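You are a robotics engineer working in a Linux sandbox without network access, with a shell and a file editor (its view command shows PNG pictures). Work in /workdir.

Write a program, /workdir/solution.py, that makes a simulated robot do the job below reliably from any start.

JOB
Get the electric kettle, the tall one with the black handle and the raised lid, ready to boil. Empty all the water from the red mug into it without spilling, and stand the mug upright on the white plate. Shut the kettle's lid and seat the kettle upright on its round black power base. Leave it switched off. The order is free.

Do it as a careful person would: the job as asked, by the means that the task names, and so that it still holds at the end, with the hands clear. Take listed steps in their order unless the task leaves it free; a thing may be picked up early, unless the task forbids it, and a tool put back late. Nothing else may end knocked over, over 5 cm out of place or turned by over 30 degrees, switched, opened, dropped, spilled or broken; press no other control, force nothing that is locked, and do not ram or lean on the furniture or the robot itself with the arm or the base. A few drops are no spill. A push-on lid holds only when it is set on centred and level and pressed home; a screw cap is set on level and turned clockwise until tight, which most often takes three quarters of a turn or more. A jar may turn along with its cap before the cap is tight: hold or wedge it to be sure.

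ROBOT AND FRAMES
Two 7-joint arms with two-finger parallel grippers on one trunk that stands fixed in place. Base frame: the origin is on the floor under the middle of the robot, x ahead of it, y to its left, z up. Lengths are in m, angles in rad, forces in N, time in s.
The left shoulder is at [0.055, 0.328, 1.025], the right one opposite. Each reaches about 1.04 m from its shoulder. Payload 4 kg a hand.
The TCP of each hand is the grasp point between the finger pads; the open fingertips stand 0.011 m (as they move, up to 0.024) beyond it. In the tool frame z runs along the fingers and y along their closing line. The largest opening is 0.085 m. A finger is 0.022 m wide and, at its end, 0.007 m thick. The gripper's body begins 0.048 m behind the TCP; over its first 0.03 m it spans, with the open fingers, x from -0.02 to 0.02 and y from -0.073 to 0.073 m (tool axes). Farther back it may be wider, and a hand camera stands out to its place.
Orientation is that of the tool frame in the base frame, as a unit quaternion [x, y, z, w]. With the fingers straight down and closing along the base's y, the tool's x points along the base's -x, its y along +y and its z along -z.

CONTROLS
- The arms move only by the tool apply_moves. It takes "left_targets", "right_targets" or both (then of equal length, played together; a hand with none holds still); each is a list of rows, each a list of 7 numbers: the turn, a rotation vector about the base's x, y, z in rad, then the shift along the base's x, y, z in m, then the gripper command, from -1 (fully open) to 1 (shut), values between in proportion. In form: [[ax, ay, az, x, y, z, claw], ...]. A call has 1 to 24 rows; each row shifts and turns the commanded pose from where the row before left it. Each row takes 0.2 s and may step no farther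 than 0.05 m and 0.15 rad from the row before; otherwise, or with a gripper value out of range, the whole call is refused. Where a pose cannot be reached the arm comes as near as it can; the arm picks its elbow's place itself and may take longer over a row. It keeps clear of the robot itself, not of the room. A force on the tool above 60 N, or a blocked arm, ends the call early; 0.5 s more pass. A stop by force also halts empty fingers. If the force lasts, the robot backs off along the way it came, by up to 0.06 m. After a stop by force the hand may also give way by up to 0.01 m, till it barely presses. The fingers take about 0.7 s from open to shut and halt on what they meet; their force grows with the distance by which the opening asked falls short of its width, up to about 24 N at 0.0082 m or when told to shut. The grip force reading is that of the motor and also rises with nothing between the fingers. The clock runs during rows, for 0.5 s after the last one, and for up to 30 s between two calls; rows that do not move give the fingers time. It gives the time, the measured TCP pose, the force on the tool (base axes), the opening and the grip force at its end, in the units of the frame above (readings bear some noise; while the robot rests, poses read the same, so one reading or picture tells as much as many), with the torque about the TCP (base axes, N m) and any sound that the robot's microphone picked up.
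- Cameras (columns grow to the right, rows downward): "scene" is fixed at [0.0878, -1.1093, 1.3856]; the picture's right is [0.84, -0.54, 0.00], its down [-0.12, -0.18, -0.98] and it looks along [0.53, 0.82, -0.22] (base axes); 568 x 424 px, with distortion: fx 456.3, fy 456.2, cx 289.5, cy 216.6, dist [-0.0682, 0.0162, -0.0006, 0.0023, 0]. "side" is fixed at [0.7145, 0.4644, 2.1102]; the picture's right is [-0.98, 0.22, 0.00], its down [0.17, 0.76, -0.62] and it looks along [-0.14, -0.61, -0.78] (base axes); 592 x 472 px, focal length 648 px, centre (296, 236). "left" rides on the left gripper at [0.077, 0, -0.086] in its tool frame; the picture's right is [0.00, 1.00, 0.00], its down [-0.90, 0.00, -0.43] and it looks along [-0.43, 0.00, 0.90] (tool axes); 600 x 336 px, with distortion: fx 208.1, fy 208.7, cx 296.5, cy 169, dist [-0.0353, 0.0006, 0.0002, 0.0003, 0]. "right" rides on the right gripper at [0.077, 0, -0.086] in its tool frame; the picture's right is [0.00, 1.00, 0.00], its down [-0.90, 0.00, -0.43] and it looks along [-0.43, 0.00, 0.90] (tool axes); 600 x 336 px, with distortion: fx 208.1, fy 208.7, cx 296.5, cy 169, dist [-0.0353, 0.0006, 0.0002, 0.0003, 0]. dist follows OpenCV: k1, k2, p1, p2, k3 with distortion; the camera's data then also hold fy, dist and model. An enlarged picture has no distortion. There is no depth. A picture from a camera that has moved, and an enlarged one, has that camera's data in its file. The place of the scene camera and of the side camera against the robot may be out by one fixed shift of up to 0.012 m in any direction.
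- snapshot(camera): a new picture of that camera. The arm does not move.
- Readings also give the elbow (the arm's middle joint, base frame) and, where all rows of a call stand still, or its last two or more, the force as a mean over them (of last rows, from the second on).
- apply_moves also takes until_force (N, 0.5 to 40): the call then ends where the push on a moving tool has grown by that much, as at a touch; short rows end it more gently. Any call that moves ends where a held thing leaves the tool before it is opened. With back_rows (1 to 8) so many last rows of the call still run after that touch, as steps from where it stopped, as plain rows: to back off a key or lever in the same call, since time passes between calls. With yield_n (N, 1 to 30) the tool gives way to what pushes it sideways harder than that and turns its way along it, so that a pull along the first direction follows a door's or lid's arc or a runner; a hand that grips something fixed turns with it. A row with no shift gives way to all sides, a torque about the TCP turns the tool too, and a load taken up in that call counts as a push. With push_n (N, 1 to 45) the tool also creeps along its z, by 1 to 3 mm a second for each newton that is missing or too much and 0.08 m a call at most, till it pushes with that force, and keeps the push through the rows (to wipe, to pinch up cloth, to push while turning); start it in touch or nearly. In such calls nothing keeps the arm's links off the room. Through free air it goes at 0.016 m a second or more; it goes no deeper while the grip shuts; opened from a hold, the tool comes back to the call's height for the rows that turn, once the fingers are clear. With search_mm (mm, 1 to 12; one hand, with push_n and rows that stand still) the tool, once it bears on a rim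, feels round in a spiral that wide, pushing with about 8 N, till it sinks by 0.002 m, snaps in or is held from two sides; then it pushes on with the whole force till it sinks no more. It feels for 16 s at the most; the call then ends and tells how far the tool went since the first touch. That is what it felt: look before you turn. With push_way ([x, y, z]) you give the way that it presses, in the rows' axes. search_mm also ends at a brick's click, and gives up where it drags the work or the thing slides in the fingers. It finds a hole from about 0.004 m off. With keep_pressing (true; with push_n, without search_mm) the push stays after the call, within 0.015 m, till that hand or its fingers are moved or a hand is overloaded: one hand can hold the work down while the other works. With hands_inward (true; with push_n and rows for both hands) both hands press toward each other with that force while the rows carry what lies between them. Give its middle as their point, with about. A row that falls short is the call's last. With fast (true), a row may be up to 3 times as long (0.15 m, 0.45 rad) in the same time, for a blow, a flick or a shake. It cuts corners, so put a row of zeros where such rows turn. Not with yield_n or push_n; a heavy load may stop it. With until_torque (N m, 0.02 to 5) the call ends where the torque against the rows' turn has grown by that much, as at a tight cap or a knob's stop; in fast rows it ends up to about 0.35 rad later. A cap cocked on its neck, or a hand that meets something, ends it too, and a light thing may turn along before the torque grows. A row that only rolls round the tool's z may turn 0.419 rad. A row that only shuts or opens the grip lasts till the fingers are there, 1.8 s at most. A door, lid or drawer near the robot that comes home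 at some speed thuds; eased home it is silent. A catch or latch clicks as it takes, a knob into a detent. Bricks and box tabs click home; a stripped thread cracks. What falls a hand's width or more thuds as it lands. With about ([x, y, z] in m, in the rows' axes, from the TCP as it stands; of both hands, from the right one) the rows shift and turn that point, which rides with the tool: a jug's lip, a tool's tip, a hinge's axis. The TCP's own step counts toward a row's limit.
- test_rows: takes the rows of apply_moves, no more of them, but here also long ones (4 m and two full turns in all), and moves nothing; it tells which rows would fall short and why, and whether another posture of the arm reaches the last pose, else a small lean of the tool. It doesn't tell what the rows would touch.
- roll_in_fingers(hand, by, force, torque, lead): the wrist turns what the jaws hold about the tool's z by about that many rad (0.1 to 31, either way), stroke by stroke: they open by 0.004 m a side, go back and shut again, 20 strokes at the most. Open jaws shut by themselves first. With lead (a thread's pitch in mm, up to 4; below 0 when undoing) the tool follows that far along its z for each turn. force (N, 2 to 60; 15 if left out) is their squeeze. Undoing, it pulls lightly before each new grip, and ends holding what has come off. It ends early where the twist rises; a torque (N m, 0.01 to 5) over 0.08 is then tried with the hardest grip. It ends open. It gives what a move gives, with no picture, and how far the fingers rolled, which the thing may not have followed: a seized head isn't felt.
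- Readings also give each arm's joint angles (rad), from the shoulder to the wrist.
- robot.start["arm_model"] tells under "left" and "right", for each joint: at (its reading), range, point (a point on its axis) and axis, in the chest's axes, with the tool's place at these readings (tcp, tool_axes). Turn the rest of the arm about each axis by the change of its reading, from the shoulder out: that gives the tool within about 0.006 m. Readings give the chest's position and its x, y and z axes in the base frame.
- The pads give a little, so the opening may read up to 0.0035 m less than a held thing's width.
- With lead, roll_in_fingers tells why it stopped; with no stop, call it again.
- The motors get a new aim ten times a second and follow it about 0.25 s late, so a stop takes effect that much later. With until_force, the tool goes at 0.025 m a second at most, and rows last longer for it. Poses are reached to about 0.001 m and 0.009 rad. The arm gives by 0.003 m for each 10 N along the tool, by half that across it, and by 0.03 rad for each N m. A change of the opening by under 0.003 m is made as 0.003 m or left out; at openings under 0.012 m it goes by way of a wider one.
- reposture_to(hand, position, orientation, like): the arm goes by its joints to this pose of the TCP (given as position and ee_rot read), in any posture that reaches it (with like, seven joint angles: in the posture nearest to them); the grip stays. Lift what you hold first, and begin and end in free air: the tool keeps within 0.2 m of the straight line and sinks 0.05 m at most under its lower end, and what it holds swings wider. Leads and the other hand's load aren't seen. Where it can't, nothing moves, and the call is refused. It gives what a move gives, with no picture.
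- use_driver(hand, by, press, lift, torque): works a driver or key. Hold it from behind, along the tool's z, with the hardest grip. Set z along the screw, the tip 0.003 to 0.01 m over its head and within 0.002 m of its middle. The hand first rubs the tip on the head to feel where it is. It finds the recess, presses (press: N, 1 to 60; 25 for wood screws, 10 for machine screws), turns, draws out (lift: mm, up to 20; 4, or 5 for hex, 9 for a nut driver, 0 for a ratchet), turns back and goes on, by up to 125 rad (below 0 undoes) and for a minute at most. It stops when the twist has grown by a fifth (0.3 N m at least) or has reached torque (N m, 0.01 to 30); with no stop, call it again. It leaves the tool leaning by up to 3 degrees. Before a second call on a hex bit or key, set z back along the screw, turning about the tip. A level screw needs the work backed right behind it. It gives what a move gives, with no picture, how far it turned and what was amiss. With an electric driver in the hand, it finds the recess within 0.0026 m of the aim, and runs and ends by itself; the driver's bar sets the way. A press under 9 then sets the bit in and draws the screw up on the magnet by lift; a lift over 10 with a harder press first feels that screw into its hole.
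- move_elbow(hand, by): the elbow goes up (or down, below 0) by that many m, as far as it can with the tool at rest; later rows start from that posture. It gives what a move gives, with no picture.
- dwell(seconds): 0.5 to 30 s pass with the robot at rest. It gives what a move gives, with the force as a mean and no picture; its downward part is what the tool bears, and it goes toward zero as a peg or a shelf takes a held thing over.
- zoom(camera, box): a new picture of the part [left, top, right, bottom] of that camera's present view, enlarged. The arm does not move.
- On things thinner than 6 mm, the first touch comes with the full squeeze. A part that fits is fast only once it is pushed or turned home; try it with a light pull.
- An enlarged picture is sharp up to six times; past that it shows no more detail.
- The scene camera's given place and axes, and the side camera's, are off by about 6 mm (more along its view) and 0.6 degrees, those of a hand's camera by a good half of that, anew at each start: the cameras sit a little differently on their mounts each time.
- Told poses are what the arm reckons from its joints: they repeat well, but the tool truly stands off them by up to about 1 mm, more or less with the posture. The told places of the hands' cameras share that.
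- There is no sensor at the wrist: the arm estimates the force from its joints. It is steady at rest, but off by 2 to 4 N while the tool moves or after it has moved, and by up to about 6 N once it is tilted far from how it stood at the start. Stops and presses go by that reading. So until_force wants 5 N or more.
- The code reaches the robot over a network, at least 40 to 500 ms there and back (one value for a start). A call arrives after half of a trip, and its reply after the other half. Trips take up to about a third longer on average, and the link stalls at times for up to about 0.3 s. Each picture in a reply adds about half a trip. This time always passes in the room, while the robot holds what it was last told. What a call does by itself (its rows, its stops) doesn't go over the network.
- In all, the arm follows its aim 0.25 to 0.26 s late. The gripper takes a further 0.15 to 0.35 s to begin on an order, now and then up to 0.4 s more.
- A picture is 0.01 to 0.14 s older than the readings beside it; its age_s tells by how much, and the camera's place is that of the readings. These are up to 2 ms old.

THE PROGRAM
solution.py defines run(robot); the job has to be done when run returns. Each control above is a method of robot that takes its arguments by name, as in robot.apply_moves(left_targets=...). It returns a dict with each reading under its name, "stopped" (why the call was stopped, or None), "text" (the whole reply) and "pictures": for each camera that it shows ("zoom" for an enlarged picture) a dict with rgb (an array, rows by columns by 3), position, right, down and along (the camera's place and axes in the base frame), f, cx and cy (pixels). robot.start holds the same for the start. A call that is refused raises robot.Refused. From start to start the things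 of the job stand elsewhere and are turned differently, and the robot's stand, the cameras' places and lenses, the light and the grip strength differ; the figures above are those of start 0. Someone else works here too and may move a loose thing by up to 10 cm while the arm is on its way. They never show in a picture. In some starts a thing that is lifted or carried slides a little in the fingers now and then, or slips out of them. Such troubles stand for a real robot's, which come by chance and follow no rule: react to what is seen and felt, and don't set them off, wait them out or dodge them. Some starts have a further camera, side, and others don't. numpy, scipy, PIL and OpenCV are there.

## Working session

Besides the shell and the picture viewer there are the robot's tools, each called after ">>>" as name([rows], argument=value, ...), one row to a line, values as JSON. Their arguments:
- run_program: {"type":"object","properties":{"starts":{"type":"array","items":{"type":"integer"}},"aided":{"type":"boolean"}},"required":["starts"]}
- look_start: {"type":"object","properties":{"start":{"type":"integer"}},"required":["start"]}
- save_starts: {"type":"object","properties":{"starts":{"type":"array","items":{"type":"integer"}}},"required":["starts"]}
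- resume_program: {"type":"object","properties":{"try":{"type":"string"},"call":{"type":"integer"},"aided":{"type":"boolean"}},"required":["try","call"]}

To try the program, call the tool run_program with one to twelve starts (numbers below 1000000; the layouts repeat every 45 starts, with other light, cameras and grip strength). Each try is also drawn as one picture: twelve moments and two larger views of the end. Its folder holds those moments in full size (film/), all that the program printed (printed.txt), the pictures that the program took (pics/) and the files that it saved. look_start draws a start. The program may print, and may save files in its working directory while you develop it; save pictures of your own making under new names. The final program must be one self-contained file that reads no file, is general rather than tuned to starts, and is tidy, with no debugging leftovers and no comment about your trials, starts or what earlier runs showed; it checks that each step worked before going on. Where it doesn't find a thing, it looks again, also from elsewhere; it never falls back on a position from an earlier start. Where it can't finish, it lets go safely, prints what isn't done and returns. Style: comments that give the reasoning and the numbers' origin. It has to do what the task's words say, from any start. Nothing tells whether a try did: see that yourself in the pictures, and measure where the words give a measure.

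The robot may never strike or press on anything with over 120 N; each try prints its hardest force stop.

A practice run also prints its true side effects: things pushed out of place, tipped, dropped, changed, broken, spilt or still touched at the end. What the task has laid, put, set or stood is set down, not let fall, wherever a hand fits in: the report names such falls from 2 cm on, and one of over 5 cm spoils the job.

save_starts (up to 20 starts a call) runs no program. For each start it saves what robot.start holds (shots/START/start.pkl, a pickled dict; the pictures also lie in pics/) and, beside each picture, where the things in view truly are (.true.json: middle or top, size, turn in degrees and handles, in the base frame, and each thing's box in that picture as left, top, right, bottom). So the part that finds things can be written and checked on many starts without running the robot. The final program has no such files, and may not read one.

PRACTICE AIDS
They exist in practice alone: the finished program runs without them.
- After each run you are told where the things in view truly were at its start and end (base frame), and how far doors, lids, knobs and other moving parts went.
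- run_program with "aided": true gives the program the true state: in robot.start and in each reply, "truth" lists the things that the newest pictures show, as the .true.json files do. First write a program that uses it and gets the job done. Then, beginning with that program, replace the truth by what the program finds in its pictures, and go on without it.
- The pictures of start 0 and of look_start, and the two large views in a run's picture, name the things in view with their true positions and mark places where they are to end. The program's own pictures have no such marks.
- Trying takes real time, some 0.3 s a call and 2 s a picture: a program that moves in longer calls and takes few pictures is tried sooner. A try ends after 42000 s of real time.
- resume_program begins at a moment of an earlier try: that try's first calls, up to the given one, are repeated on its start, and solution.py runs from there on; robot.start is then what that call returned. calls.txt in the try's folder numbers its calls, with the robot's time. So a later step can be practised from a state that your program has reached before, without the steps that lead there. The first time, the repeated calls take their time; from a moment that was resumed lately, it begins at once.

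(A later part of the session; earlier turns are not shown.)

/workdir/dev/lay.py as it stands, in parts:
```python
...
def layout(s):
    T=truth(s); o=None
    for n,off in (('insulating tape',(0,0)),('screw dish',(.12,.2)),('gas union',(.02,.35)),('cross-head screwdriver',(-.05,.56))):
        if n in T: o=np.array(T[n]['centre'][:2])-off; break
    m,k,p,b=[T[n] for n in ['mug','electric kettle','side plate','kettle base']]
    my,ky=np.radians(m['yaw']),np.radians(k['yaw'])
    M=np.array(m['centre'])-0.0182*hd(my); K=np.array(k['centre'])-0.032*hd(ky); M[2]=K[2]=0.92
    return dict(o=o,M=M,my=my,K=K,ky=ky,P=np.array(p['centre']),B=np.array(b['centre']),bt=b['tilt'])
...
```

```bash
cd /workdir; cat src/h_job.py; cat dev/aid.py dev/aid_eyes.py dev/survey_only.py dev/ptest.py dev/ptest2.py dev/tab.py
```

```text
# ---------------------------------------------------------------- the job

class Retry(Exception):
    """Something was not as expected; the step begins anew after a fresh look."""


# Places high over the front of the worktop from which a hand sees it all: TCP, azimuth, pitch.
LOOKOUTS = {"right": [([0.45, -0.33, 1.35], 0, 50), ([0.50, -0.10, 1.38], -30, 30), ([0.45, -0.58, 1.36], 30, 30)],
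            "left": [([0.45, -0.05, 1.38], -25, 35), ([0.62, 0.20, 1.36], -75, 20), ([0.52, 0.36, 1.36], -62, 20)]}

# Ways to get ready for the pour: their effort, and the yaws to which the mug and the kettle are turned.
TURNINGS = [(0, None, None), (1.5, -50 * DEG, None), (1.5, 180 * DEG, None), (2.5, None, 110 * DEG),
            (4, -50 * DEG, 110 * DEG)]


def change(before, after):
    """How far the things's foot moved and by how much it turned."""
    return norm(origin(after) - origin(before)), norm(turn_between(before, after))


class Job:
    def __init__(self, robot):
        self.arms = self.right, self.left = Arm(robot, "right"), Arm(robot, "left")
        self.things = self.mug, self.kettle, self.plate, self.base = Mug(), Kettle(), Plate(), Base()
        self.planner = Planner(self.arms, *self.things)
        self.eyes = Eyes(self.arms, *self.things)
        self.emptied = self.latched = False

    # Getting about

    def travel(self, arm, goal, angles=None):
        """From one high pose to another: straight if that ends in the posture wanted, else by the joints."""
        path = line(arm.pose, goal, 12)
        postures, slack = arm.chain.follow(arm.angles[None], path[None])
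        direct = slack[0] > 0.1 and (angles is None or np.abs(postures[0, -1] - angles).max() < 0.8)
        if direct and arm.can_follow(path) and not arm.move(goal, step=0.04, turn=0.13) and arm.at(goal):
            return True
        if angles is None:
            angles = arm.chain.postures(goal)[0]
        if arm.reposture(angles, goal):
            return True
        for way in ([goal], [raised(arm, aimed(arm.chain.shoulder + [0.4, 0, 0], 0, 50 * DEG)), goal]):
            path = route([arm.pose, *way], [8] * len(way))[1:]
            if arm.can_follow(path) and not arm.move(path):
                arm.reposture(angles, goal)
                return arm.at(goal)
        return False

    def post(self, arm, number=-1):
        place, azimuth, pitch = LOOKOUTS[arm.side][number]
        goal = aimed(place, azimuth * DEG, pitch * DEG)
        return arm.at(goal) or self.travel(arm, goal)

    def begin(self, plans):
        """Takes the arm down the first leg of the best plan that the robot itself can follow."""
        for plan in plans[:8]:
            arm = plan.arm
            self.post(self.left if arm is self.right else self.right)
            if self.travel(arm, plan.paths[0][0], plan.angles) and arm.can_follow(np.concatenate(plan.paths)):
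                arm.set_gap(plan.gap)
                self.go(arm, plan.paths[0])
                return plan
        raise Retry("no way found for the arm")

    def confirm(self, plans):
        """The best plan from the arm's present posture that the robot itself can follow."""
        for plan in plans[:12]:
            if plan.arm.can_follow(np.concatenate(plan.paths)):
                return plan
        raise Retry("no way found for the arm to go on")

    def go(self, arm, path, **options):
        stopped = arm.move(path, **options)
        if stopped or not arm.at(np.reshape(path, (-1, 4, 4))[-1]):
            raise Retry(stopped or "the arm fell short")

    def withdraw(self, arm):
        """Backs an empty hand out along its fingers and takes it up."""
        if origin(arm.pose)[2] < HIGH - 0.02:
            ready = backed(arm.pose, 0.1)
            arm.move([ready, raised(arm, ready)], step=0.02)

    # Taking and setting down

    def take(self, plans, grasps):
        """Goes in for a grasp in stages, following small shifts of the thing, and shuts the fingers."""
        thing, planned = grasps.thing, grasps.thing.pose
        plan = self.begin(plans)
        arm, grip = plan.arm, inverse(planned) @ plan.paths[1][-1]
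        for short in (0.045, 0.0):
            self.eyes.look(thing)
            moved, swung = change(planned, thing.pose)
            if moved > 0.015 or swung > 12 * DEG:
                raise Retry(f"the {thing.name} has moved")
            self.go(arm, backed(thing.pose @ grip, short), step=0.012)
        arm.set_gap(0)
        print("gripped", arm.gap, arm.force, arm.robot.brief())
        if abs(arm.gap - grasps.width) > 0.007:
            arm.set_gap(grasps.gap)
            raise Retry(f"the fingers missed the {thing.name}")
        arm.load, arm.hold = thing, inverse(arm.pose) @ thing.pose
        return plan

    def carry(self, arm, path, **options):
        stopped = arm.move(path, **{"step": 0.015, "turn": 0.06, **options})
        print("carry", arm.gap, arm.force, stopped, arm.robot.brief())
        if stopped:
            raise Retry(stopped)

    def lower(self, arm, force):
        arm.move(shifted(arm.pose, -0.035 * UP), step=0.003, until_force=force)

    def release(self, arm, gap):
        arm.load = None
        arm.set_gap(gap)

    def swivel(self, grasps, yaw, slack):
        """Turns a thing on the spot toward a yaw, as far as one grasp allows."""
        thing, turns = grasps.thing, np.r_[-180:-15:10, 20:181:10] * DEG
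        left_over = np.maximum(np.abs(wrap(yaw_of(thing.pose) + turns - yaw)) - slack, 0)
        uses = self.planner.swivels(grasps, turns, 3 * left_over + 0.2 * np.abs(turns))
        plans = sorted((plan for arm in self.arms for plan in self.planner.fetch(arm, grasps, uses)),
                       key=lambda plan: plan.cost)
        plan = self.take(plans, grasps)
        arm = plan.arm
        self.carry(arm, plan.paths[2] @ inverse(plan.paths[1][-1]) @ arm.pose)
        self.release(arm, grasps.gap)
        self.withdraw(arm)

    # The steps

    def pour_plans(self, mug_yaw=None, kettle_yaw=None):
        """The plans for the pour, if need be as they would be with the two things turned."""
        before = self.mug.pose, self.kettle.pose
        for thing, yaw in ((self.mug, mug_yaw), (self.kettle, kettle_yaw)):
            if yaw is not None:
                thing.pose = standing(thing.place, yaw)
        plans = self.planner.fetch(self.right, self.planner.by_handle(self.mug), self.planner.pours)
        self.mug.pose, self.kettle.pose = before
        return plans

    def empty_mug(self):
        arm, mug, kettle = self.right, self.mug, self.kettle
        self.eyes.look(mug, kettle)
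        best = (np.inf,)
        for effort, mug_yaw, kettle_yaw in TURNINGS:
            plans = self.pour_plans(mug_yaw, kettle_yaw) if best[0] > effort + 1 else []
            if plans and plans[0].cost + effort < best[0]:
                best = plans[0].cost + effort, plans, mug_yaw, kettle_yaw
        cost, plans, mug_yaw, kettle_yaw = best
        print("pour plan", cost, mug_yaw, kettle_yaw)
        if kettle_yaw is not None:
            self.swivel(self.planner.by_handle(kettle), kettle_yaw, 20 * DEG)
            raise Retry("the kettle had to be turned first")
        if mug_yaw is not None:
            self.swivel(self.planner.by_body(), mug_yaw, 0)
            raise Retry("the mug had to be turned first")
        self.take(plans, self.planner.by_handle(mug))
        self.carry(arm, shifted(arm.pose, 0.015 * UP), step=0.005)
        self.eyes.look(mug, kettle)
        plan = self.confirm(self.planner.go_on(arm, self.planner.pours))
        self.carry(arm, plan.paths[0])
        self.eyes.look(mug)
        self.carry(arm, plan.paths[1])
        self.eyes.look(mug, kettle)
        self.carry(arm, plan.paths[2][:4], turn=0.04)
        self.eyes.look(mug)
        self.carry(arm, plan.paths[2][4:], turn=0.04)
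        arm.rest(2)
        self.eyes.look(mug)
        self.emptied = True
        self.carry(arm, np.concatenate([plan.paths[2][::-1], plan.paths[1][:-4:-1]]), turn=0.1)

    def place_mug(self):
        arm, mug, plate = self.right, self.mug, self.plate
        for _ in range(3):
            self.eyes.look(mug, plate)
            plan = self.confirm(self.planner.go_on(arm, self.planner.put_downs(plate.place + Plate.FLOOR * UP)))
            self.carry(arm, np.concatenate([plan.paths[0], [shifted(plan.paths[1][-1], 0.025 * UP)]]))
            self.eyes.look(mug, plate)
            if norm((mug.place - plate.place)[:2]) < 0.01:
                break
        self.lower(arm, 6)
        print("down", arm.gap, arm.force, arm.robot.brief())
        self.release(arm, Mug.GAP)
        self.withdraw(arm)
        self.eyes.look(mug, plate)
        print("placed", arm.robot.brief())

    def shut_lid(self):
        kettle = self.kettle
        self.eyes.look(kettle)
        if kettle.lid > 20 * DEG:
            before = kettle.pose
            plan = self.begin(self.best(self.planner.nudge), 0)
            self.eyes.look(kettle)
            if change(before, kettle.pose)[0] > 0.008:
                raise Retry("the kettle has moved")
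            self.go(plan.arm, plan.paths[1], step=0.008)
            self.go(plan.arm, plan.paths[2])
            self.eyes.look(kettle)
            if kettle.lid > 20 * DEG:
                raise Retry("the lid stayed up")
        before = kettle.pose
        plan = self.begin(self.best(self.planner.press), 0)
        arm = plan.arm
        self.eyes.look(kettle)
        if change(before, kettle.pose)[0] > 0.005:
            raise Retry("the kettle has moved")
        arm.move(shifted(plan.paths[1][-1], -0.012 * UP), step=0.004, until_force=6)
        print("touch", origin(arm.pose) - origin(plan.paths[1][-1]), arm.force, arm.robot.brief())
        for _ in range(14):
            self.latched = "click" in arm.text
            if self.latched or arm.force[2] > 50:
                break
            arm.play(arm.steps(shifted(arm.pose, -0.003 * UP)[None]))
            print("press", origin(arm.pose) - origin(plan.paths[1][-1]), arm.force, arm.robot.brief())
        arm.move(plan.paths[2])
        if not self.latched:
            raise Retry("the lid did not click")

    def best(self, planning):
        return planning(self.right) or planning(self.left)

    def rearrange(self, planning):
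        """Turns the kettle on the spot to where the given planning succeeds."""
        kettle, turns, costs = self.kettle, [], []
        before = kettle.pose
        for turn in np.arange(-150, 151, 25) * DEG:
            kettle.pose = before @ standing([0, 0, 0], turn)
            plans = planning() if turn else None
            if plans:
                turns.append(turn)
                costs.append(plans[0][0] + 0.5 * abs(turn))
        kettle.pose = before
        plans = sorted((pair for arm in self.arms for pair in self.planner.swivel(arm, np.array(turns), np.array(costs))),
                       key=lambda pair: pair[0])
        plan = self.take(plans, kettle, HANDLE_GAP, HANDLE_HOLD)
        arm = plan.arm
        self.carry(arm, arm.pose @ inverse(plan.paths[1][-1]) @ plan.paths[2])
        self.release(arm, HANDLE_GAP)
        self.withdraw(arm)
        self.post(arm)
        raise Retry("the kettle had to be turned first")

    def seat_kettle(self):
        kettle, base, arm = self.kettle, self.base, self.right
        self.eyes.look(kettle, base, self.mug)
        plans = self.planner.fetch_and_seat(arm)
        if not plans or plans[0][0] > 2.5:
            return self.rearrange(lambda: self.planner.fetch_and_seat(arm))
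        self.take(plans, kettle, HANDLE_GAP, HANDLE_HOLD)
        self.carry(arm, shifted(arm.pose, 0.03 * UP), step=0.005)
        for _ in range(2):
            self.eyes.look(kettle)
            self.carry(arm, standing(kettle.place * [1, 1, 0] + (COUNTER + 0.025) * UP, yaw_of(kettle.pose)) @ inverse(arm.hold))
        self.eyes.look(kettle, base)
        plan = self.confirm(self.planner.seat(arm))
        self.carry(arm, np.concatenate(plan.paths[:2]))
        for height in (0.02, 0.012):
            self.eyes.look(kettle, base)
            self.carry(arm, shifted(base.seat() @ standing([0, 0, 0], yaw_of(kettle.pose)), height * UP) @ inverse(arm.hold))
        self.eyes.look(kettle)
        self.lower(arm, 10)
        print("down", arm.force, arm.robot.brief(), base.place)
        self.release(arm, HANDLE_GAP)
        self.withdraw(arm)
        self.eyes.look(kettle)
        print("seated", (kettle.place - base.place).round(4), arm.robot.brief())

    def survey(self):
        for arm in self.arms:
            arm.move(raised(arm, turned(arm.pose, origin(arm.pose), [0, -25 * DEG, 0])))
        self.post(self.left)
        for arm in self.arms:
            for number in range(len(LOOKOUTS[arm.side])):
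                self.post(arm, number)
                self.eyes.survey(arm)

    def work(self):
        for step in self.steps():
            for _ in range(6):
                try:
                    print("--", step.__name__)
                    step()
                    break
                except Retry as reason:
                    print("RETRY", reason, self.right.robot.brief())
                    for arm in self.arms:
                        if arm.load:
                            arm.rest(2)
                            print("held", arm.gap, arm.robot.brief())
                            self.eyes.look(arm.load)
                            if arm.gap > 0.005:
                                return
                            self.release(arm, 0.05)
                        self.withdraw(arm)
            else:
                return
        self.post(self.right)

    def steps(self):
        return self.survey, self.empty_mug, self.place_mug


class Spy:
    """Dev only: keeps the truth of every reply and prints what is worth knowing."""
    def __init__(s, robot):
        s.r = robot; s.start = robot.start; s.Refused = robot.Refused; s.T = {}; s.n = 0; s.pics = []; s.last = {}; s.t = 0
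        s.take(robot.start, 'start')
    def take(s, r, name):
        s.t = r.get('time', s.t); s.fresh = set()
        for t in r.get('truth', []): s.T[t['name']] = t; s.fresh.add(t['name'])
        for l in r['text'].split('\n'):
            if not l.startswith(('time', 'left_', 'right_', 'chest', 'truth', 'right joints', 'left joints')) and name not in ('zoom', 'snapshot', 'start') and 'would reach' not in l and 'every row' not in l and 'as much as was asked' not in l:
                print(f'   [{s.n}] >', l[:250])
        return r
    def __getattr__(s, name):
        def call(**k):
            s.n += 1
            return s.take(getattr(s.r, name)(**k), name)
        return call
    def brief(s):
        f = lambda n: (s.T[n]['centre'], s.T[n].get('yaw'), s.T[n].get('tilt')) if n in s.T else None
        return f"t{s.t} M{f('mug')} K{f('electric kettle')} lid {s.T.get('kettle lid', {}).get('now')}"


def true_pose(T, name):
    t = T[{'mug': 'mug', 'kettle': 'electric kettle', 'plate': 'side plate', 'power base': 'kettle base'}[name]]
    c, yaw = np.array(t['centre']), t['yaw'] * DEG
    if name == 'mug':
        return standing(c - 0.0182 * heading(yaw) - 0.047 * UP, yaw)
    if name == 'kettle':
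        if t['tilt'] == 0 or 'kettle switch' not in T:
            return standing(c - 0.032 * heading(yaw) - 0.111 * UP, yaw)
        z = unit(np.array(T['kettle lid']['pivot']) - T['kettle switch']['pivot'])
        x = unit(heading(yaw) - z * (z @ heading(yaw))); out = np.eye(4); out[:3, :3] = np.column_stack([x, np.cross(z, x), z])
        out[:3, 3] = c - 0.032 * x - 0.111 * z
        return out
    return standing(c - (0.01 if name == 'plate' else 0.0115) * UP)


import pickle
class Eyes:
    """Dev only: takes the pictures, but believes the truth."""
    def __init__(s, arms, *things):
        s.arms, s.things, s.robot = arms, things, arms[0].robot
        s.cameras = [Camera(a) for a in arms]; s.log = []
        s.sync(things)
    def sync(s, things):
        for t in things:
            arm = next((a for a in s.arms if a.load is t), None)
            new = true_pose(s.robot.T, t.name)
            if t.name == 'mug' and not arm and (s.robot.T['mug']['tilt'] > 30 or new[2, 3] < 0.85): raise Failed('mug down')
            if arm and t.name == 'mug':
                m = s.robot.T['mug']; c = apply(t.pose, np.array([[0.019, 0, 0.0475]]))[0]; d = np.array(m['centre']) - c
                if norm(d) > 0.003 or abs(m['tilt'] - tilt_of(t.pose) / DEG) > 2.5: print('MUG SLID', d.round(4), m['tilt'], tilt_of(t.pose) / DEG)
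                new = shifted(t.pose, d)
            elif t.pose is not None and not arm and norm(origin(new) - t.place) > 0.006: print('MOVED', t.name, (origin(new) - t.place).round(3))
            t.pose = new
            if arm: arm.hold = inverse(arm.pose) @ new
            if t.name == 'kettle': t.lid = s.robot.T['kettle lid']['now'] * DEG
    def note(s, view, what):
        if view: s.log.append(dict(side=view.camera.arm.side, what=what, tool=view.tool, T={k: v for k, v in s.robot.T.items() if 'kettle' in k or k in ('mug', 'side plate')},
                                   guess={t.name: t.pose for t in s.things}, arms={a.side: (a.pose, a.angles, a.gap, a.load and a.load.name) for a in s.arms}, n=s.robot.n))
    def frame(s, t):
        return apply(t.pose, np.vstack([circle(t.RADIUS + (0.075 if t.name == 'kettle' else 0.05 if t.name == 'mug' else 0.02), z, 12) for z in (-0.01, t.HEIGHT + (0.1 if t.name == 'kettle' and t.lid > 0.5 else 0.02))]))
    def survey(s, arm):
        c = s.cameras[s.arms.index(arm)]
        s.note(c.wide(), 'survey'); s.sync(s.things)
        for t in s.things: s.note(c.close_up(s.frame(t)), 'survey ' + t.name)
    def look(s, *things):
        for t in things:
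            for c in s.cameras: s.note(c.close_up(s.frame(t)), t.name)
        s.sync(things)

def run(robot):
    import sys, traceback
    real = sys.stdout; sys.stdout = open('out.txt', 'w')
    job = Job(Spy(robot))
    try: job.work()
    except Exception: traceback.print_exc(file=sys.stdout)
    finally:
        pickle.dump(job.eyes.log, open('log.pkl', 'wb'))
        sys.stdout.close(); sys.stdout = real


import pickle
class Eyes:
    def __init__(s, *a): pass
def run(robot):
    import sys, traceback
    real = sys.stdout; sys.stdout = open('out.txt', 'w'); log = []
    try:
        spy = Spy(robot); job = Job(spy); cams = {n: Camera(spy, n, job.arms) for n in robot.start['pictures']}
        def note(v, what):
            log.append(dict(side=v.camera.name, what=what, T={k: v for k, v in spy.T.items() if 'kettle' in k or k in ('mug', 'side plate')},
                            arms={a.side: (a.pose, a.angles, a.gap, None) for a in job.arms}, n=spy.n))
        def shoot(name):
            c = cams[name]; note(c.wide(), 'survey')
            for t in job.things:
                t.pose = true_pose(spy.T, t.name)
                pts = visible_edges(t, job.things if job.base.pose is not None else [], origin(c.pose), c.blockers())[0]
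                pts = pts[c.first.contains(c.first.project(pts, c.pose))]
                if len(pts) > 20: note(c.close_up(pts, 0.025 if c.arm else 0.04), 'survey ' + t.name)
        for arm in job.arms:
            arm.move(raised(arm, turned(arm.pose, origin(arm.pose), [0, -25 * DEG, 0])), step=0.04)
        job.post(job.left); print(spy.t, job.left.angles)
        for k in (2, 0, 1):
            job.post(job.right, k); print(spy.t, job.right.angles); shoot('right')
            if k == 2:
                for n in cams:
                    if n != 'right': shoot(n)
    except Exception: traceback.print_exc(file=sys.stdout)
    finally:
        pickle.dump(log, open('log.pkl', 'wb')); sys.stdout.close(); sys.stdout = real
import sys,pickle,time,glob
sys.path.insert(0,'/workdir/dev')
exec(''.join(open(f).read() for f in sorted(glob.glob('/workdir/src/[a-d]_*.py'))))
from lay import layout
class R: pass
def setup(s):
    r=R(); r.start=pickle.load(open(f'/workdir/shots/{s}/start.pkl','rb'))
    arms=[Arm(r,'right'),Arm(r,'left')]
    L=layout(s); m,k,p,b=Mug(),Kettle(),Plate(),Base()
    m.pose=standing(L['M'],L['my']); k.pose=standing(L['K'],L['ky']); p.pose=standing([*L['P'][:2],.92]); b.pose=standing([*L['B'][:2],.92])
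    for a,y in zip(arms,(-1,1)):
        g=aimed([0.5,0.4*y,1.36],-1.3*y,0.35); q,e=a.chain.solve(a.chain.seeds(g[None])[:1],g[None],40); a.angles=q[0]; a.pose=g
    return Planner(arms,m,k,p,b),L
def ap(T): z=T[:3,2]; return '%4d/%2d'%(np.degrees(bearing(z)),np.degrees(np.arcsin(-z[2])))
if __name__=='__main__':
  for s in eval(sys.argv[1]):
    P,L=setup(s); r,l=P.arms; t=time.time(); out='%2d my%5d ky%5d'%(s,np.degrees(L['my']),np.degrees(L['ky']))
    f=P.fetch_and_pour(r)
    out+=' | pour '+('%.2f h%.2f g %s p %s>%s'%(f[0][0],f[0][1].paths[4][-1][2,3]-1.139,ap(f[0][1].paths[1][-1]),ap(f[0][1].paths[3][-1]),ap(f[0][1].paths[4][-1])) if f else 'NONE'.ljust(30))+' %.0fs'%(time.time()-t); t=time.time()
    if len(sys.argv)>2: print(out,flush=True); continue
    P.mug.pose=standing(P.plate.place+[0,0,.009],np.pi)
    f=P.nudge(r); out+=' | nudge '+('%.2f %s'%(f[0][0],ap(f[0][1].paths[1][-1])) if f else 'NONE')
    P.kettle.lid=3*DEG
    f=P.press(r); out+=' | press '+('%.2f %s'%(f[0][0],ap(f[0][1].paths[1][-1])) if f else 'NONE'); t=time.time()
    f=P.fetch_and_seat(r); out+=' | seat '+('%.2f %s>%s z%.2f'%(f[0][0],ap(f[0][1].paths[1][-1]),ap(f[0][1].paths[4][-1]),f[0][1].paths[3][0][2,3]) if f else 'NONE')+' %.0fs'%(time.time()-t)
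    print(out,flush=True)
import sys; sys.path.insert(0,'/workdir/dev')
from ptest import *
for s in eval(sys.argv[1]):
    P,L=setup(s); r,l=P.arms; t=time.time(); out='%2d my%5d ky%5d'%(s,np.degrees(L['my']),np.degrees(L['ky']))
    g=P.by_handle(P.mug); ok=[len(P.rank(a,approach(a,g),g.costs)) for a in (r,l)]
    f=P.fetch(r,g,P.pours)
    def show(f):
        p=f[0]; H=inverse(p.paths[1][-1])@P.mug.pose; M=p.paths[4][-1]@H; lip=apply(M,circle(.039,.095,36))[:,2].min()-1.139
        return '%.2f h%.3f g %s p %s>%s'%(p.cost,lip,ap(p.paths[1][-1]),ap(p.paths[3][-1]),ap(p.paths[4][-1]))
    out+=' grasp %s | pour '%ok+(show(f) if f else 'NONE'.ljust(30))
    if not f:
        res=[]
        for y in (100,-60):
            P.mug.pose=standing(L['M'],y*DEG); f=P.fetch(r,g,P.pours); res.append('%d: %s'%(y,show(f) if f else '-'))
        out+=str(res)
    print(out,'%.0fs'%(time.time()-t),flush=True)
import json,glob,pickle,numpy as np
def truth(s):
    T={}
    for f in glob.glob(f'/workdir/shots/{s}/pics/*.true.json'):
        for t in json.load(open(f))['things']: T[t['name']]=t
    return T
if __name__=='__main__':
  for s in range(60):
    T=truth(s); d=pickle.load(open(f'shots/{s}/start.pkl','rb'))
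    m,k,p,b,l=[T.get(n) for n in ['mug','electric kettle','side plate','kettle base','kettle lid']]
    print(s,'M',m['centre'],m['yaw'],m['size'],'K',k['centre'],k['yaw'],k['size'],'P',p['centre'][:2],p['size'][0],'B',b['centre'][:2],b['yaw'],l['now'],'side' in d['pictures'])
  for s in range(60):
    d=pickle.load(open(f'shots/{s}/start.pkl','rb'));T=truth(s)
    print(s,d['right_position'],d['chest position'],d['pictures']['scene']['position'],d['pictures']['scene']['along'],d['pictures']['scene']['f'],d['pictures']['scene']['rgb'].shape,d['pictures']['right']['f'],d['pictures']['right']['rgb'].shape,T['screw dish']['centre'] if 'screw dish' in T else None, T['screw dish']['yaw'] if 'screw dish' in T else None)
```

View /workdir/start0/pics/000_side.png

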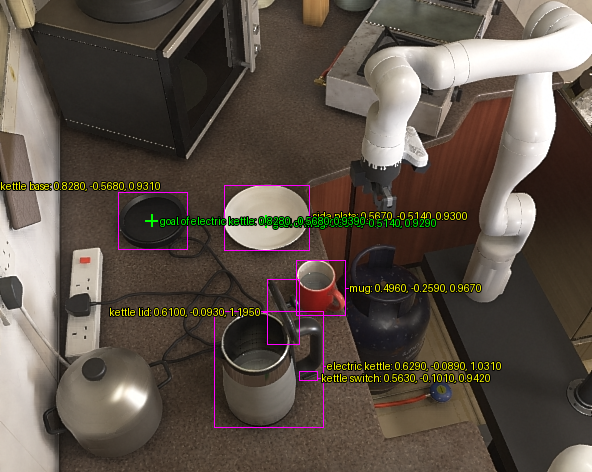

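```bash
cd /workdir; cat dev/lay.py dev/g2.py dev/sv.py dev/sv2.py dev/data.py dev/pm.py; ls runs; python3 - <<'E'
import sys; sys.path.insert(0,'dev')
from lay import layout
import numpy as np
for s in range(45):
    L=layout(s); print(s, 'M',np.round(L['M'][:2],2),int(np.degrees(L['my'])),'K',np.round(L['K'][:2],2),int(np.degrees(L['ky'])),'P',np.round(L['P'][:2],2),'B',np.round(L['B'][:2],2))
E
```

```text
import sys; sys.path.insert(0,'/workdir/dev')
from tab import truth
import numpy as np
def hd(a): return np.array([np.cos(a),np.sin(a),0])
def layout(s):
    T=truth(s); o=None
    for n,off in (('insulating tape',(0,0)),('screw dish',(.12,.2)),('gas union',(.02,.35)),('cross-head screwdriver',(-.05,.56))):
        if n in T: o=np.array(T[n]['centre'][:2])-off; break
    m,k,p,b=[T[n] for n in ['mug','electric kettle','side plate','kettle base']]
    my,ky=np.radians(m['yaw']),np.radians(k['yaw'])
    M=np.array(m['centre'])-0.0182*hd(my); K=np.array(k['centre'])-0.032*hd(ky); M[2]=K[2]=0.92
    return dict(o=o,M=M,my=my,K=K,ky=ky,P=np.array(p['centre']),B=np.array(b['centre']),bt=b['tilt'])
if __name__=='__main__':
  import cv2
  im=np.full((1000,1400,3),255,np.uint8)
  def uv(p): return (int(500-p[1]*900),int(550-p[0]*900))
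  for s in range(45):
    L=layout(s); o=L['o']
    f=lambda v:'(%5.2f %5.2f)'%tuple(v[:2])
    print(s,'o',f(o),'M',f(L['M']),int(np.degrees(L['my'])),'K',f(L['K']),int(np.degrees(L['ky'])),'P',f(L['P']),'B',f(L['B']),L['bt'])
    for n,c,r in (('M',(0,0,255),.039),('K',(0,160,0),.066),('P',(255,0,0),.1),('B',(0,0,0),.078)):
        cv2.circle(im,uv(L[n][:2]-o),int(r*900),c,1); cv2.putText(im,str(s),uv(L[n][:2]-o),0,0.4,c,1)
  cv2.line(im,uv((.44,.5)),uv((.44,-1)),(0,0,0),2); cv2.line(im,uv((-.15,.5)),uv((-.15,-1)),(0,0,0),2)
  cv2.circle(im,uv((.13,-.85)),6,(255,0,255),-1); cv2.circle(im,uv((.35,-.17)),90,(255,0,255),2)
  cv2.imwrite('/workdir/v/a.png',im[100:800,500:])
import sys; sys.path.insert(0,'/workdir/dev')
from ptest import *
# cost map of pours over mug yaw and kettle yaw
for s in eval(sys.argv[1]):
    P,L=setup(s); r,l=P.arms; g=P.by_handle(P.mug); print('layout',s,L['M'][:2],L['K'][:2])
    print('my:',[ (y,[('%.1f'%f[0].cost if f else '-') for a in (r,l) for f in [P.rank(a,approach(a,g),g.costs)]]) for y in range(-180,180,20) if not setattr(P.mug,'pose',standing(L['M'],y*DEG))])
    for my in (-60,-30,160,180):
        P.mug.pose=standing(L['M'],my*DEG); row=[]
        for ky in range(-180,180,30):
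            P.kettle.pose=standing(L['K'],ky*DEG); f=P.fetch(r,g,P.pours); row.append('%d:%s'%(ky,'%.1f'%f[0].cost if f else '-'))
        print('  ',my,' '.join(row),flush=True)
import sys; sys.path.insert(0,'/workdir/dev')
from data import *
ALL=[f'021_start{s}' for s in (5,6,8,9,11,13,19,23,25,36,37,39)]
def replay(r):
    V=views(r); T=V[-1].e['T']; things=[Mug(),Kettle(),Plate(),Base()]
    rb=O(); rb.start=pickle.load(open('/workdir/shots/%s/start.pkl'%r.split('start')[1],'rb'))
    arms=[Arm(rb,'right'),Arm(rb,'left')]; E=Eyes(rb,arms,things); cams={c.name:c for c in E.cameras}
    for v in V: v.camera=cams[v.camera.name]
    E.hunt(things)
    for t in things:
        E.votes[t]=sum(np.array(mark_votes(v,*t.MARK)) for v in V if v.camera.arm and v.e['what']=='survey'); t.pose=standing(likely_places(E.votes[t])[0])
        E.sightings[t]=[(v,t) for v in V if v.camera.arm and v.e['what']=='survey '+t.name]
    E.close_ups=lambda t,cs,m:[(v,t) for v in V if v.camera in cs and v.e['what']=='survey '+t.name]
    return E,V,T,things
if __name__=='__main__':
  for r in [ALL[i] for i in eval(sys.argv[1])]:
    E,V,T,things=replay(r); t0=time.time(); E.calibrate(); t1=time.time(); out=''
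    for t in things:
        ok=E.identify(t); ag=E.settle(t,E.sightings[t],.002,False)
        tr=true_pose(T,t.name); d=(t.place-origin(tr))*1000
        out+=' | %s %s %s a%.2f%s'%(t.name[:2],d.round(1)[:3 if t.name=='power base' else 2],'%.0f'%(wrap(yaw_of(t.pose)-yaw_of(tr))/DEG) if t.HANDLE is not None else 't%.0f/%d'%(tilt_of(t.pose)/DEG,T['kettle base']['tilt']) if t.name=='power base' else '',ag[0],'' if ok else ' FAIL')
    print(r[9:].ljust(3),out,'%.1f %.1f'%(t1-t0,time.time()-t1),flush=True)
    for c in E.cameras:
        if not c.arm:
            S=[(v,t) for v in V for t in things if v.camera is c and v.e['what']=='survey '+t.name]; sc,_=refine(S,things,{},[c],(.001,))
            print('       ',c.name,c.trusted,(c.error[:3]*1000).round(0),(c.error[3:]/DEG).round(1),['%s %.2f'%(s.thing.name[:2],s.agreement.mean()) for s in sc])
import sys; sys.path.insert(0,'/workdir/dev')
from sv import *
rng=np.random.default_rng(1)
for r in [ALL[i] for i in eval(sys.argv[1])]:
    E,V,T,things=replay(r); E.calibrate()
    for t in things:
        E.settle(t,E.sightings[t],.002,t.name=='mug'); good=t.pose; S=E.sightings[t][:2]+E.sightings[t][4:]; out=''
        for d in (.01,.015,.02,.03,.04,.06,.1):
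            t.pose=shifted(good,d*heading(rng.uniform(0,6.3)))@standing([0,0,0],rng.normal()*.1); t0=time.time()
            sh,n=E.settle(t,S,.008,False); e=norm(t.place-origin(good))*1000
            out+=' %d:%.2f/%d%s'%(d*1000,sh,n,'' if e<2 else ' (%.0f)'%e)
        t.pose=good; print(r[9:],t.name[:3],out,'%.1fs'%(time.time()-t0),flush=True)
import sys,glob,pickle,json,os,time
os.environ.setdefault('OMP_NUM_THREADS','1'); os.environ.setdefault('OPENBLAS_NUM_THREADS','1')
sys.path.insert(0,'/workdir/dev')
exec(''.join(open(f).read() for f in sorted(glob.glob('/workdir/src/[a-g]_*.py')))+open('/workdir/dev/aid.py').read())
from mont import mont
np.set_printoptions(precision=4,suppress=True,linewidth=170)
class O: pass
def loadpic(f):
    p=json.load(open(f[:-4]+'.json')); p['rgb']=cv2.imread(f)[:,:,::-1].copy(); return p
_r=O(); _r.start=pickle.load(open('/workdir/shots/0/start.pkl','rb')); _arms={s:Arm(_r,s) for s in ('left','right')}
def hulls(arms):
    out=[]
    for side,(p,q,gap,_) in arms.items():
        a=_arms[side]; a.pose,a.angles,a.gap=p,q,gap; out.append(a.hull())
    return np.vstack(out)
def views(run):
    d=glob.glob(f'/workdir/runs/{run}')[0]; log=pickle.load(open(d+'/log.pkl','rb'))
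    al=[f for f in sorted(glob.glob(f'{d}/pics/*.png')) if '/000_' not in f]
    cams={}
    for side in ('left','right','scene','side'):
        c=O(); c.name=side; c.error=np.zeros(6); c.spread=np.array([.002,.002,.004,.005,.005,.005])*(1 if side in('left','right') else 2); cams[side]=c
    out=[]
    for e,f in zip(log,al):
        v=View(cams[e['side']],loadpic(f),hulls(e['arms'])); v.e=e; v.f=f; out.append(v)
    return out
def draw(scan,sc=1,im=None):
    v=scan.view
    if im is None: im=cv2.resize((255*(v.rgb[:,:,::-1]/255)**0.75).astype(np.uint8),None,fx=sc,fy=sc,interpolation=cv2.INTER_CUBIC)
    for p,a in zip(v.project(scan.points),scan.agreement):
        cv2.circle(im,tuple(int(round(x)) for x in ((p+.5)*sc-.5)*16),16,(0,255,0) if a>.5 else (0,200,255) if a>.2 else (255,0,255),-1,cv2.LINE_AA,4)
    return im
def plane(v,frame,xr,zr,res,grid=0.01,gamma=0.7):
    xs=np.arange(*xr,res); zs=np.arange(zr[1],zr[0],-res)
    X=np.stack(np.broadcast_arrays(xs[None],0*xs[None],zs[:,None]),-1)
    uv=v.project(X@frame[:3,:3].T+origin(frame)).astype(np.float32)
    im=cv2.remap(v.rgb[:,:,::-1].copy(),uv[...,0],uv[...,1],cv2.INTER_CUBIC).clip(0,255); im=(255*(im/255.)**gamma).astype(np.uint8); ov=im.copy()
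    for x in np.arange(np.ceil(xr[0]/grid)*grid,xr[1],grid):
        u=int(round((x-xr[0])/res)); cv2.line(ov,(u,0),(u,im.shape[0]),(0,255,0),1); cv2.putText(im,f'{x*1000:.0f}',(u+2,12),0,0.4,(0,255,255),1)
    for z in np.arange(np.ceil(zr[0]/grid)*grid,zr[1],grid):
        w=int(round((zr[1]-z)/res)); cv2.line(ov,(0,w),(im.shape[1],w),(0,255,0),1); cv2.putText(im,f'{z*1000:.0f}',(2,w-2),0,0.4,(0,255,255),1)
    return cv2.addWeighted(im,0.75,ov,0.25,0)
RUNS=['015_start0','018_start1','018_start2','018_start3','018_start4']
def calibrate(run,show=False):
    V=views(run); things=[Mug(),Kettle(),Plate(),Base()]; T=V[29].e['T']
    for t in things: t.pose=true_pose(T,t.name)
    truth={t:t.pose for t in things}
    sight=[(v,t) for v in V[:30] for t in things if v.e['what']=='survey '+t.name]
    pri={t:Prior(t.pose,t.place,np.array([.02,.02,.0005,.003,.003,.3] if t.name!='power base' else [.02,.02,.005,.08,.08,.01])) for t in things}
    cams=list({v.camera:0 for v in V[:30]})
    r=O(); r.start=pickle.load(open('/workdir/shots/%s/start.pkl'%run.split('start')[1],'rb'))
    fs=[(View(c,r.start['pictures'][c.name],np.zeros((0,4))),Fingers(Arm(r,c.name))) for c in cams]
    refine(fs,[],{},cams,(.005,.003,.0015,.001))
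    scans,doubt=refine(sight+fs,things,pri,cams,(.006,.004,.002,.001,.001)); scans=scans[:-2]
    if show:
        for c in cams: print(run,c.name,(c.error[:3]*1000).round(1),(c.error[3:]/DEG).round(2))
        for t in things:
            w=pri[t].twist_to(t.pose); print('   %-10s'%t.name,(w[:3]*1000).round(1),(w[3:]/DEG).round(1),'doubt',(doubt[t][:3]*1000).round(1),'agree',[round(float(s.agreement.mean()),2) for s in scans if s.thing is t and len(s.points)])
    return V,things,scans
import sys,glob; sys.path.insert(0,'/workdir/dev')
from mont import mont
# usage: pm.py RUN "[indices by order, start pictures left out]" cols scale
run=sys.argv[1]; cols=int(sys.argv[3]); sc=float(sys.argv[4]) if len(sys.argv)>4 else 1
d=glob.glob(f'/workdir/runs/{run}*')[0]
al=[f for f in sorted(glob.glob(f'{d}/pics/*.png')) if '/000_' not in f]
ids=range(len(al)) if sys.argv[2]=='all' else eval(sys.argv[2])
fs=[al[i] for i in ids if -len(al)<=i<len(al)]
mont(fs,'/workdir/v/a.png',cols,sc,[f'{i}' for i in ids][:len(fs)]); print(len(al))
004_start3
005_start27
006_start27
007_start27
009_start15
009_start36
009_start38
009_start7
010_start38
011_start27
012_start0
013_start0
014_start10
014_start28
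014_start35
015_start0
016_start0
017_start0
018_start1
018_start2
018_start3
018_start4
019_start0
019_start1
019_start2
019_start4
020_start2
021_start11
021_start13
021_start19
021_start23
021_start25
021_start36
021_start37
021_start39
021_start5
021_start6
021_start8
021_start9
0 M [ 0.51 -0.27] 126 K [ 0.66 -0.08] -170 P [ 0.57 -0.51] B [ 0.83 -0.57]
1 M [ 0.48 -0.2 ] -165 K [ 0.57 -0.03] -167 P [ 0.51 -0.39] B [ 0.71 -0.41]
2 M [ 0.53 -0.17] -28 K [0.57 0.01] 153 P [ 0.56 -0.47] B [ 0.68 -0.62]
3 M [ 0.47 -0.21] -20 K [ 0.64 -0.  ] 162 P [ 0.5  -0.47] B [ 0.76 -0.49]
4 M [ 0.57 -0.23] -84 K [ 0.55 -0.06] 23 P [ 0.57 -0.56] B [ 0.79 -0.35]
5 M [ 0.62 -0.14] -86 K [0.61 0.03] 80 P [ 0.64 -0.39] B [ 0.94 -0.39]
6 M [ 0.53 -0.27] -6 K [ 0.57 -0.05] 20 P [ 0.53 -0.46] B [ 0.77 -0.61]
7 M [ 0.47 -0.39] -141 K [ 0.58 -0.12] 73 P [ 0.52 -0.62] B [ 0.73 -0.36]
8 M [ 0.47 -0.46] -138 K [ 0.48 -0.26] 5 P [ 0.44 -0.73] B [ 0.76 -0.84]
9 M [ 0.5  -0.26] 3 K [0.59 0.02] -105 P [ 0.56 -0.51] B [ 0.8  -0.38]
10 M [ 0.5  -0.19] 25 K [ 0.6  -0.03] 14 P [ 0.55 -0.5 ] B [ 0.79 -0.52]
11 M [ 0.51 -0.19] -122 K [ 0.66 -0.02] 113 P [ 0.55 -0.47] B [ 0.84 -0.33]
12 M [ 0.52 -0.21] 14 K [0.6  0.02] 159 P [ 0.56 -0.48] B [ 0.81 -0.52]
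13 M [ 0.53 -0.24] -95 K [ 0.55 -0.  ] -94 P [ 0.51 -0.52] B [ 0.71 -0.39]
14 M [ 0.55 -0.24] 147 K [ 0.56 -0.01] 159 P [ 0.6  -0.44] B [ 0.93 -0.56]
15 M [ 0.44 -0.25] 90 K [ 0.62 -0.02] 123 P [ 0.48 -0.48] B [ 0.76 -0.33]
16 M [ 0.56 -0.28] 108 K [ 0.57 -0.07] 124 P [ 0.55 -0.46] B [ 0.8  -0.53]
17 M [ 0.52 -0.23] -62 K [ 0.64 -0.02] 140 P [ 0.56 -0.5 ] B [ 0.83 -0.56]
18 M [ 0.59 -0.27] 49 K [ 0.62 -0.02] 9 P [ 0.71 -0.49] B [ 0.84 -0.25]
19 M [ 0.53 -0.29] -5 K [ 0.58 -0.05] -45 P [ 0.55 -0.52] B [ 0.88 -0.63]
20 M [ 0.56 -0.3 ] 70 K [0.55 0.01] -7 P [ 0.58 -0.53] B [ 0.77 -0.38]
21 M [ 0.5  -0.31] 175 K [ 0.59 -0.  ] -83 P [ 0.57 -0.55] B [ 0.91 -0.6 ]
22 M [ 0.67 -0.17] 78 K [0.64 0.02] 78 P [ 0.62 -0.34] B [ 0.89 -0.39]
23 M [ 0.54 -0.38] 129 K [ 0.62 -0.01] -107 P [ 0.65 -0.6 ] B [ 0.82 -0.4 ]
24 M [ 0.47 -0.28] 103 K [ 0.59 -0.08] 29 P [ 0.51 -0.58] B [ 0.8  -0.62]
25 M [ 0.46 -0.03] 88 K [0.6  0.01] -88 P [ 0.52 -0.49] B [ 0.79 -0.5 ]
26 M [ 0.49 -0.23] 42 K [0.58 0.04] -87 P [ 0.5  -0.49] B [ 0.76 -0.55]
27 M [ 0.49 -0.22] 102 K [0.62 0.01] 172 P [ 0.52 -0.52] B [ 0.72 -0.47]
28 M [ 0.58 -0.17] 20 K [0.66 0.03] 74 P [ 0.65 -0.36] B [ 0.91 -0.5 ]
29 M [ 0.5  -0.36] 65 K [ 0.55 -0.11] -16 P [ 0.55 -0.64] B [ 0.8  -0.49]
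30 M [ 0.68 -0.12] -99 K [0.64 0.07] -10 P [ 0.64 -0.4 ] B [ 0.88 -0.44]
31 M [ 0.6  -0.19] -14 K [0.65 0.09] -96 P [ 0.65 -0.4 ] B [ 0.9  -0.37]
32 M [ 0.53 -0.23] -90 K [ 0.57 -0.09] -174 P [ 0.57 -0.43] B [ 0.79 -0.5 ]
33 M [ 0.45 -0.2 ] 50 K [0.62 0.03] -173 P [ 0.5  -0.51] B [ 0.79 -0.55]
34 M [ 0.64 -0.19] -16 K [0.67 0.03] 138 P [ 0.64 -0.49] B [ 0.93 -0.38]
35 M [ 0.53 -0.26] 34 K [ 0.56 -0.09] 88 P [ 0.55 -0.46] B [ 0.83 -0.54]
36 M [ 0.66 -0.19] 131 K [0.65 0.07] -119 P [ 0.68 -0.48] B [ 0.82 -0.45]
37 M [ 0.71 -0.21] 94 K [ 0.57 -0.22] 96 P [ 0.61 -0.66] B [ 0.9  -0.47]
38 M [ 0.48 -0.28] -174 K [ 0.59 -0.01] -101 P [ 0.62 -0.58] B [ 0.72 -0.26]
39 M [ 0.46 -0.07] -90 K [0.58 0.02] -90 P [ 0.51 -0.33] B [ 0.76 -0.33]
40 M [ 0.62 -0.14] -82 K [0.62 0.04] -24 P [ 0.65 -0.39] B [ 0.88 -0.36]
41 M [ 0.6  -0.16] 19 K [0.67 0.02] -180 P [ 0.65 -0.37] B [ 0.94 -0.31]
42 M [ 0.51 -0.33] -162 K [ 0.53 -0.13] 39 P [ 0.52 -0.52] B [ 0.74 -0.58]
43 M [ 0.55 -0.23] 8 K [ 0.61 -0.04] 166 P [ 0.56 -0.5 ] B [ 0.84 -0.54]
44 M [ 0.53 -0.23] -90 K [ 0.63 -0.08] 47 P [ 0.55 -0.44] B [ 0.79 -0.52]
```

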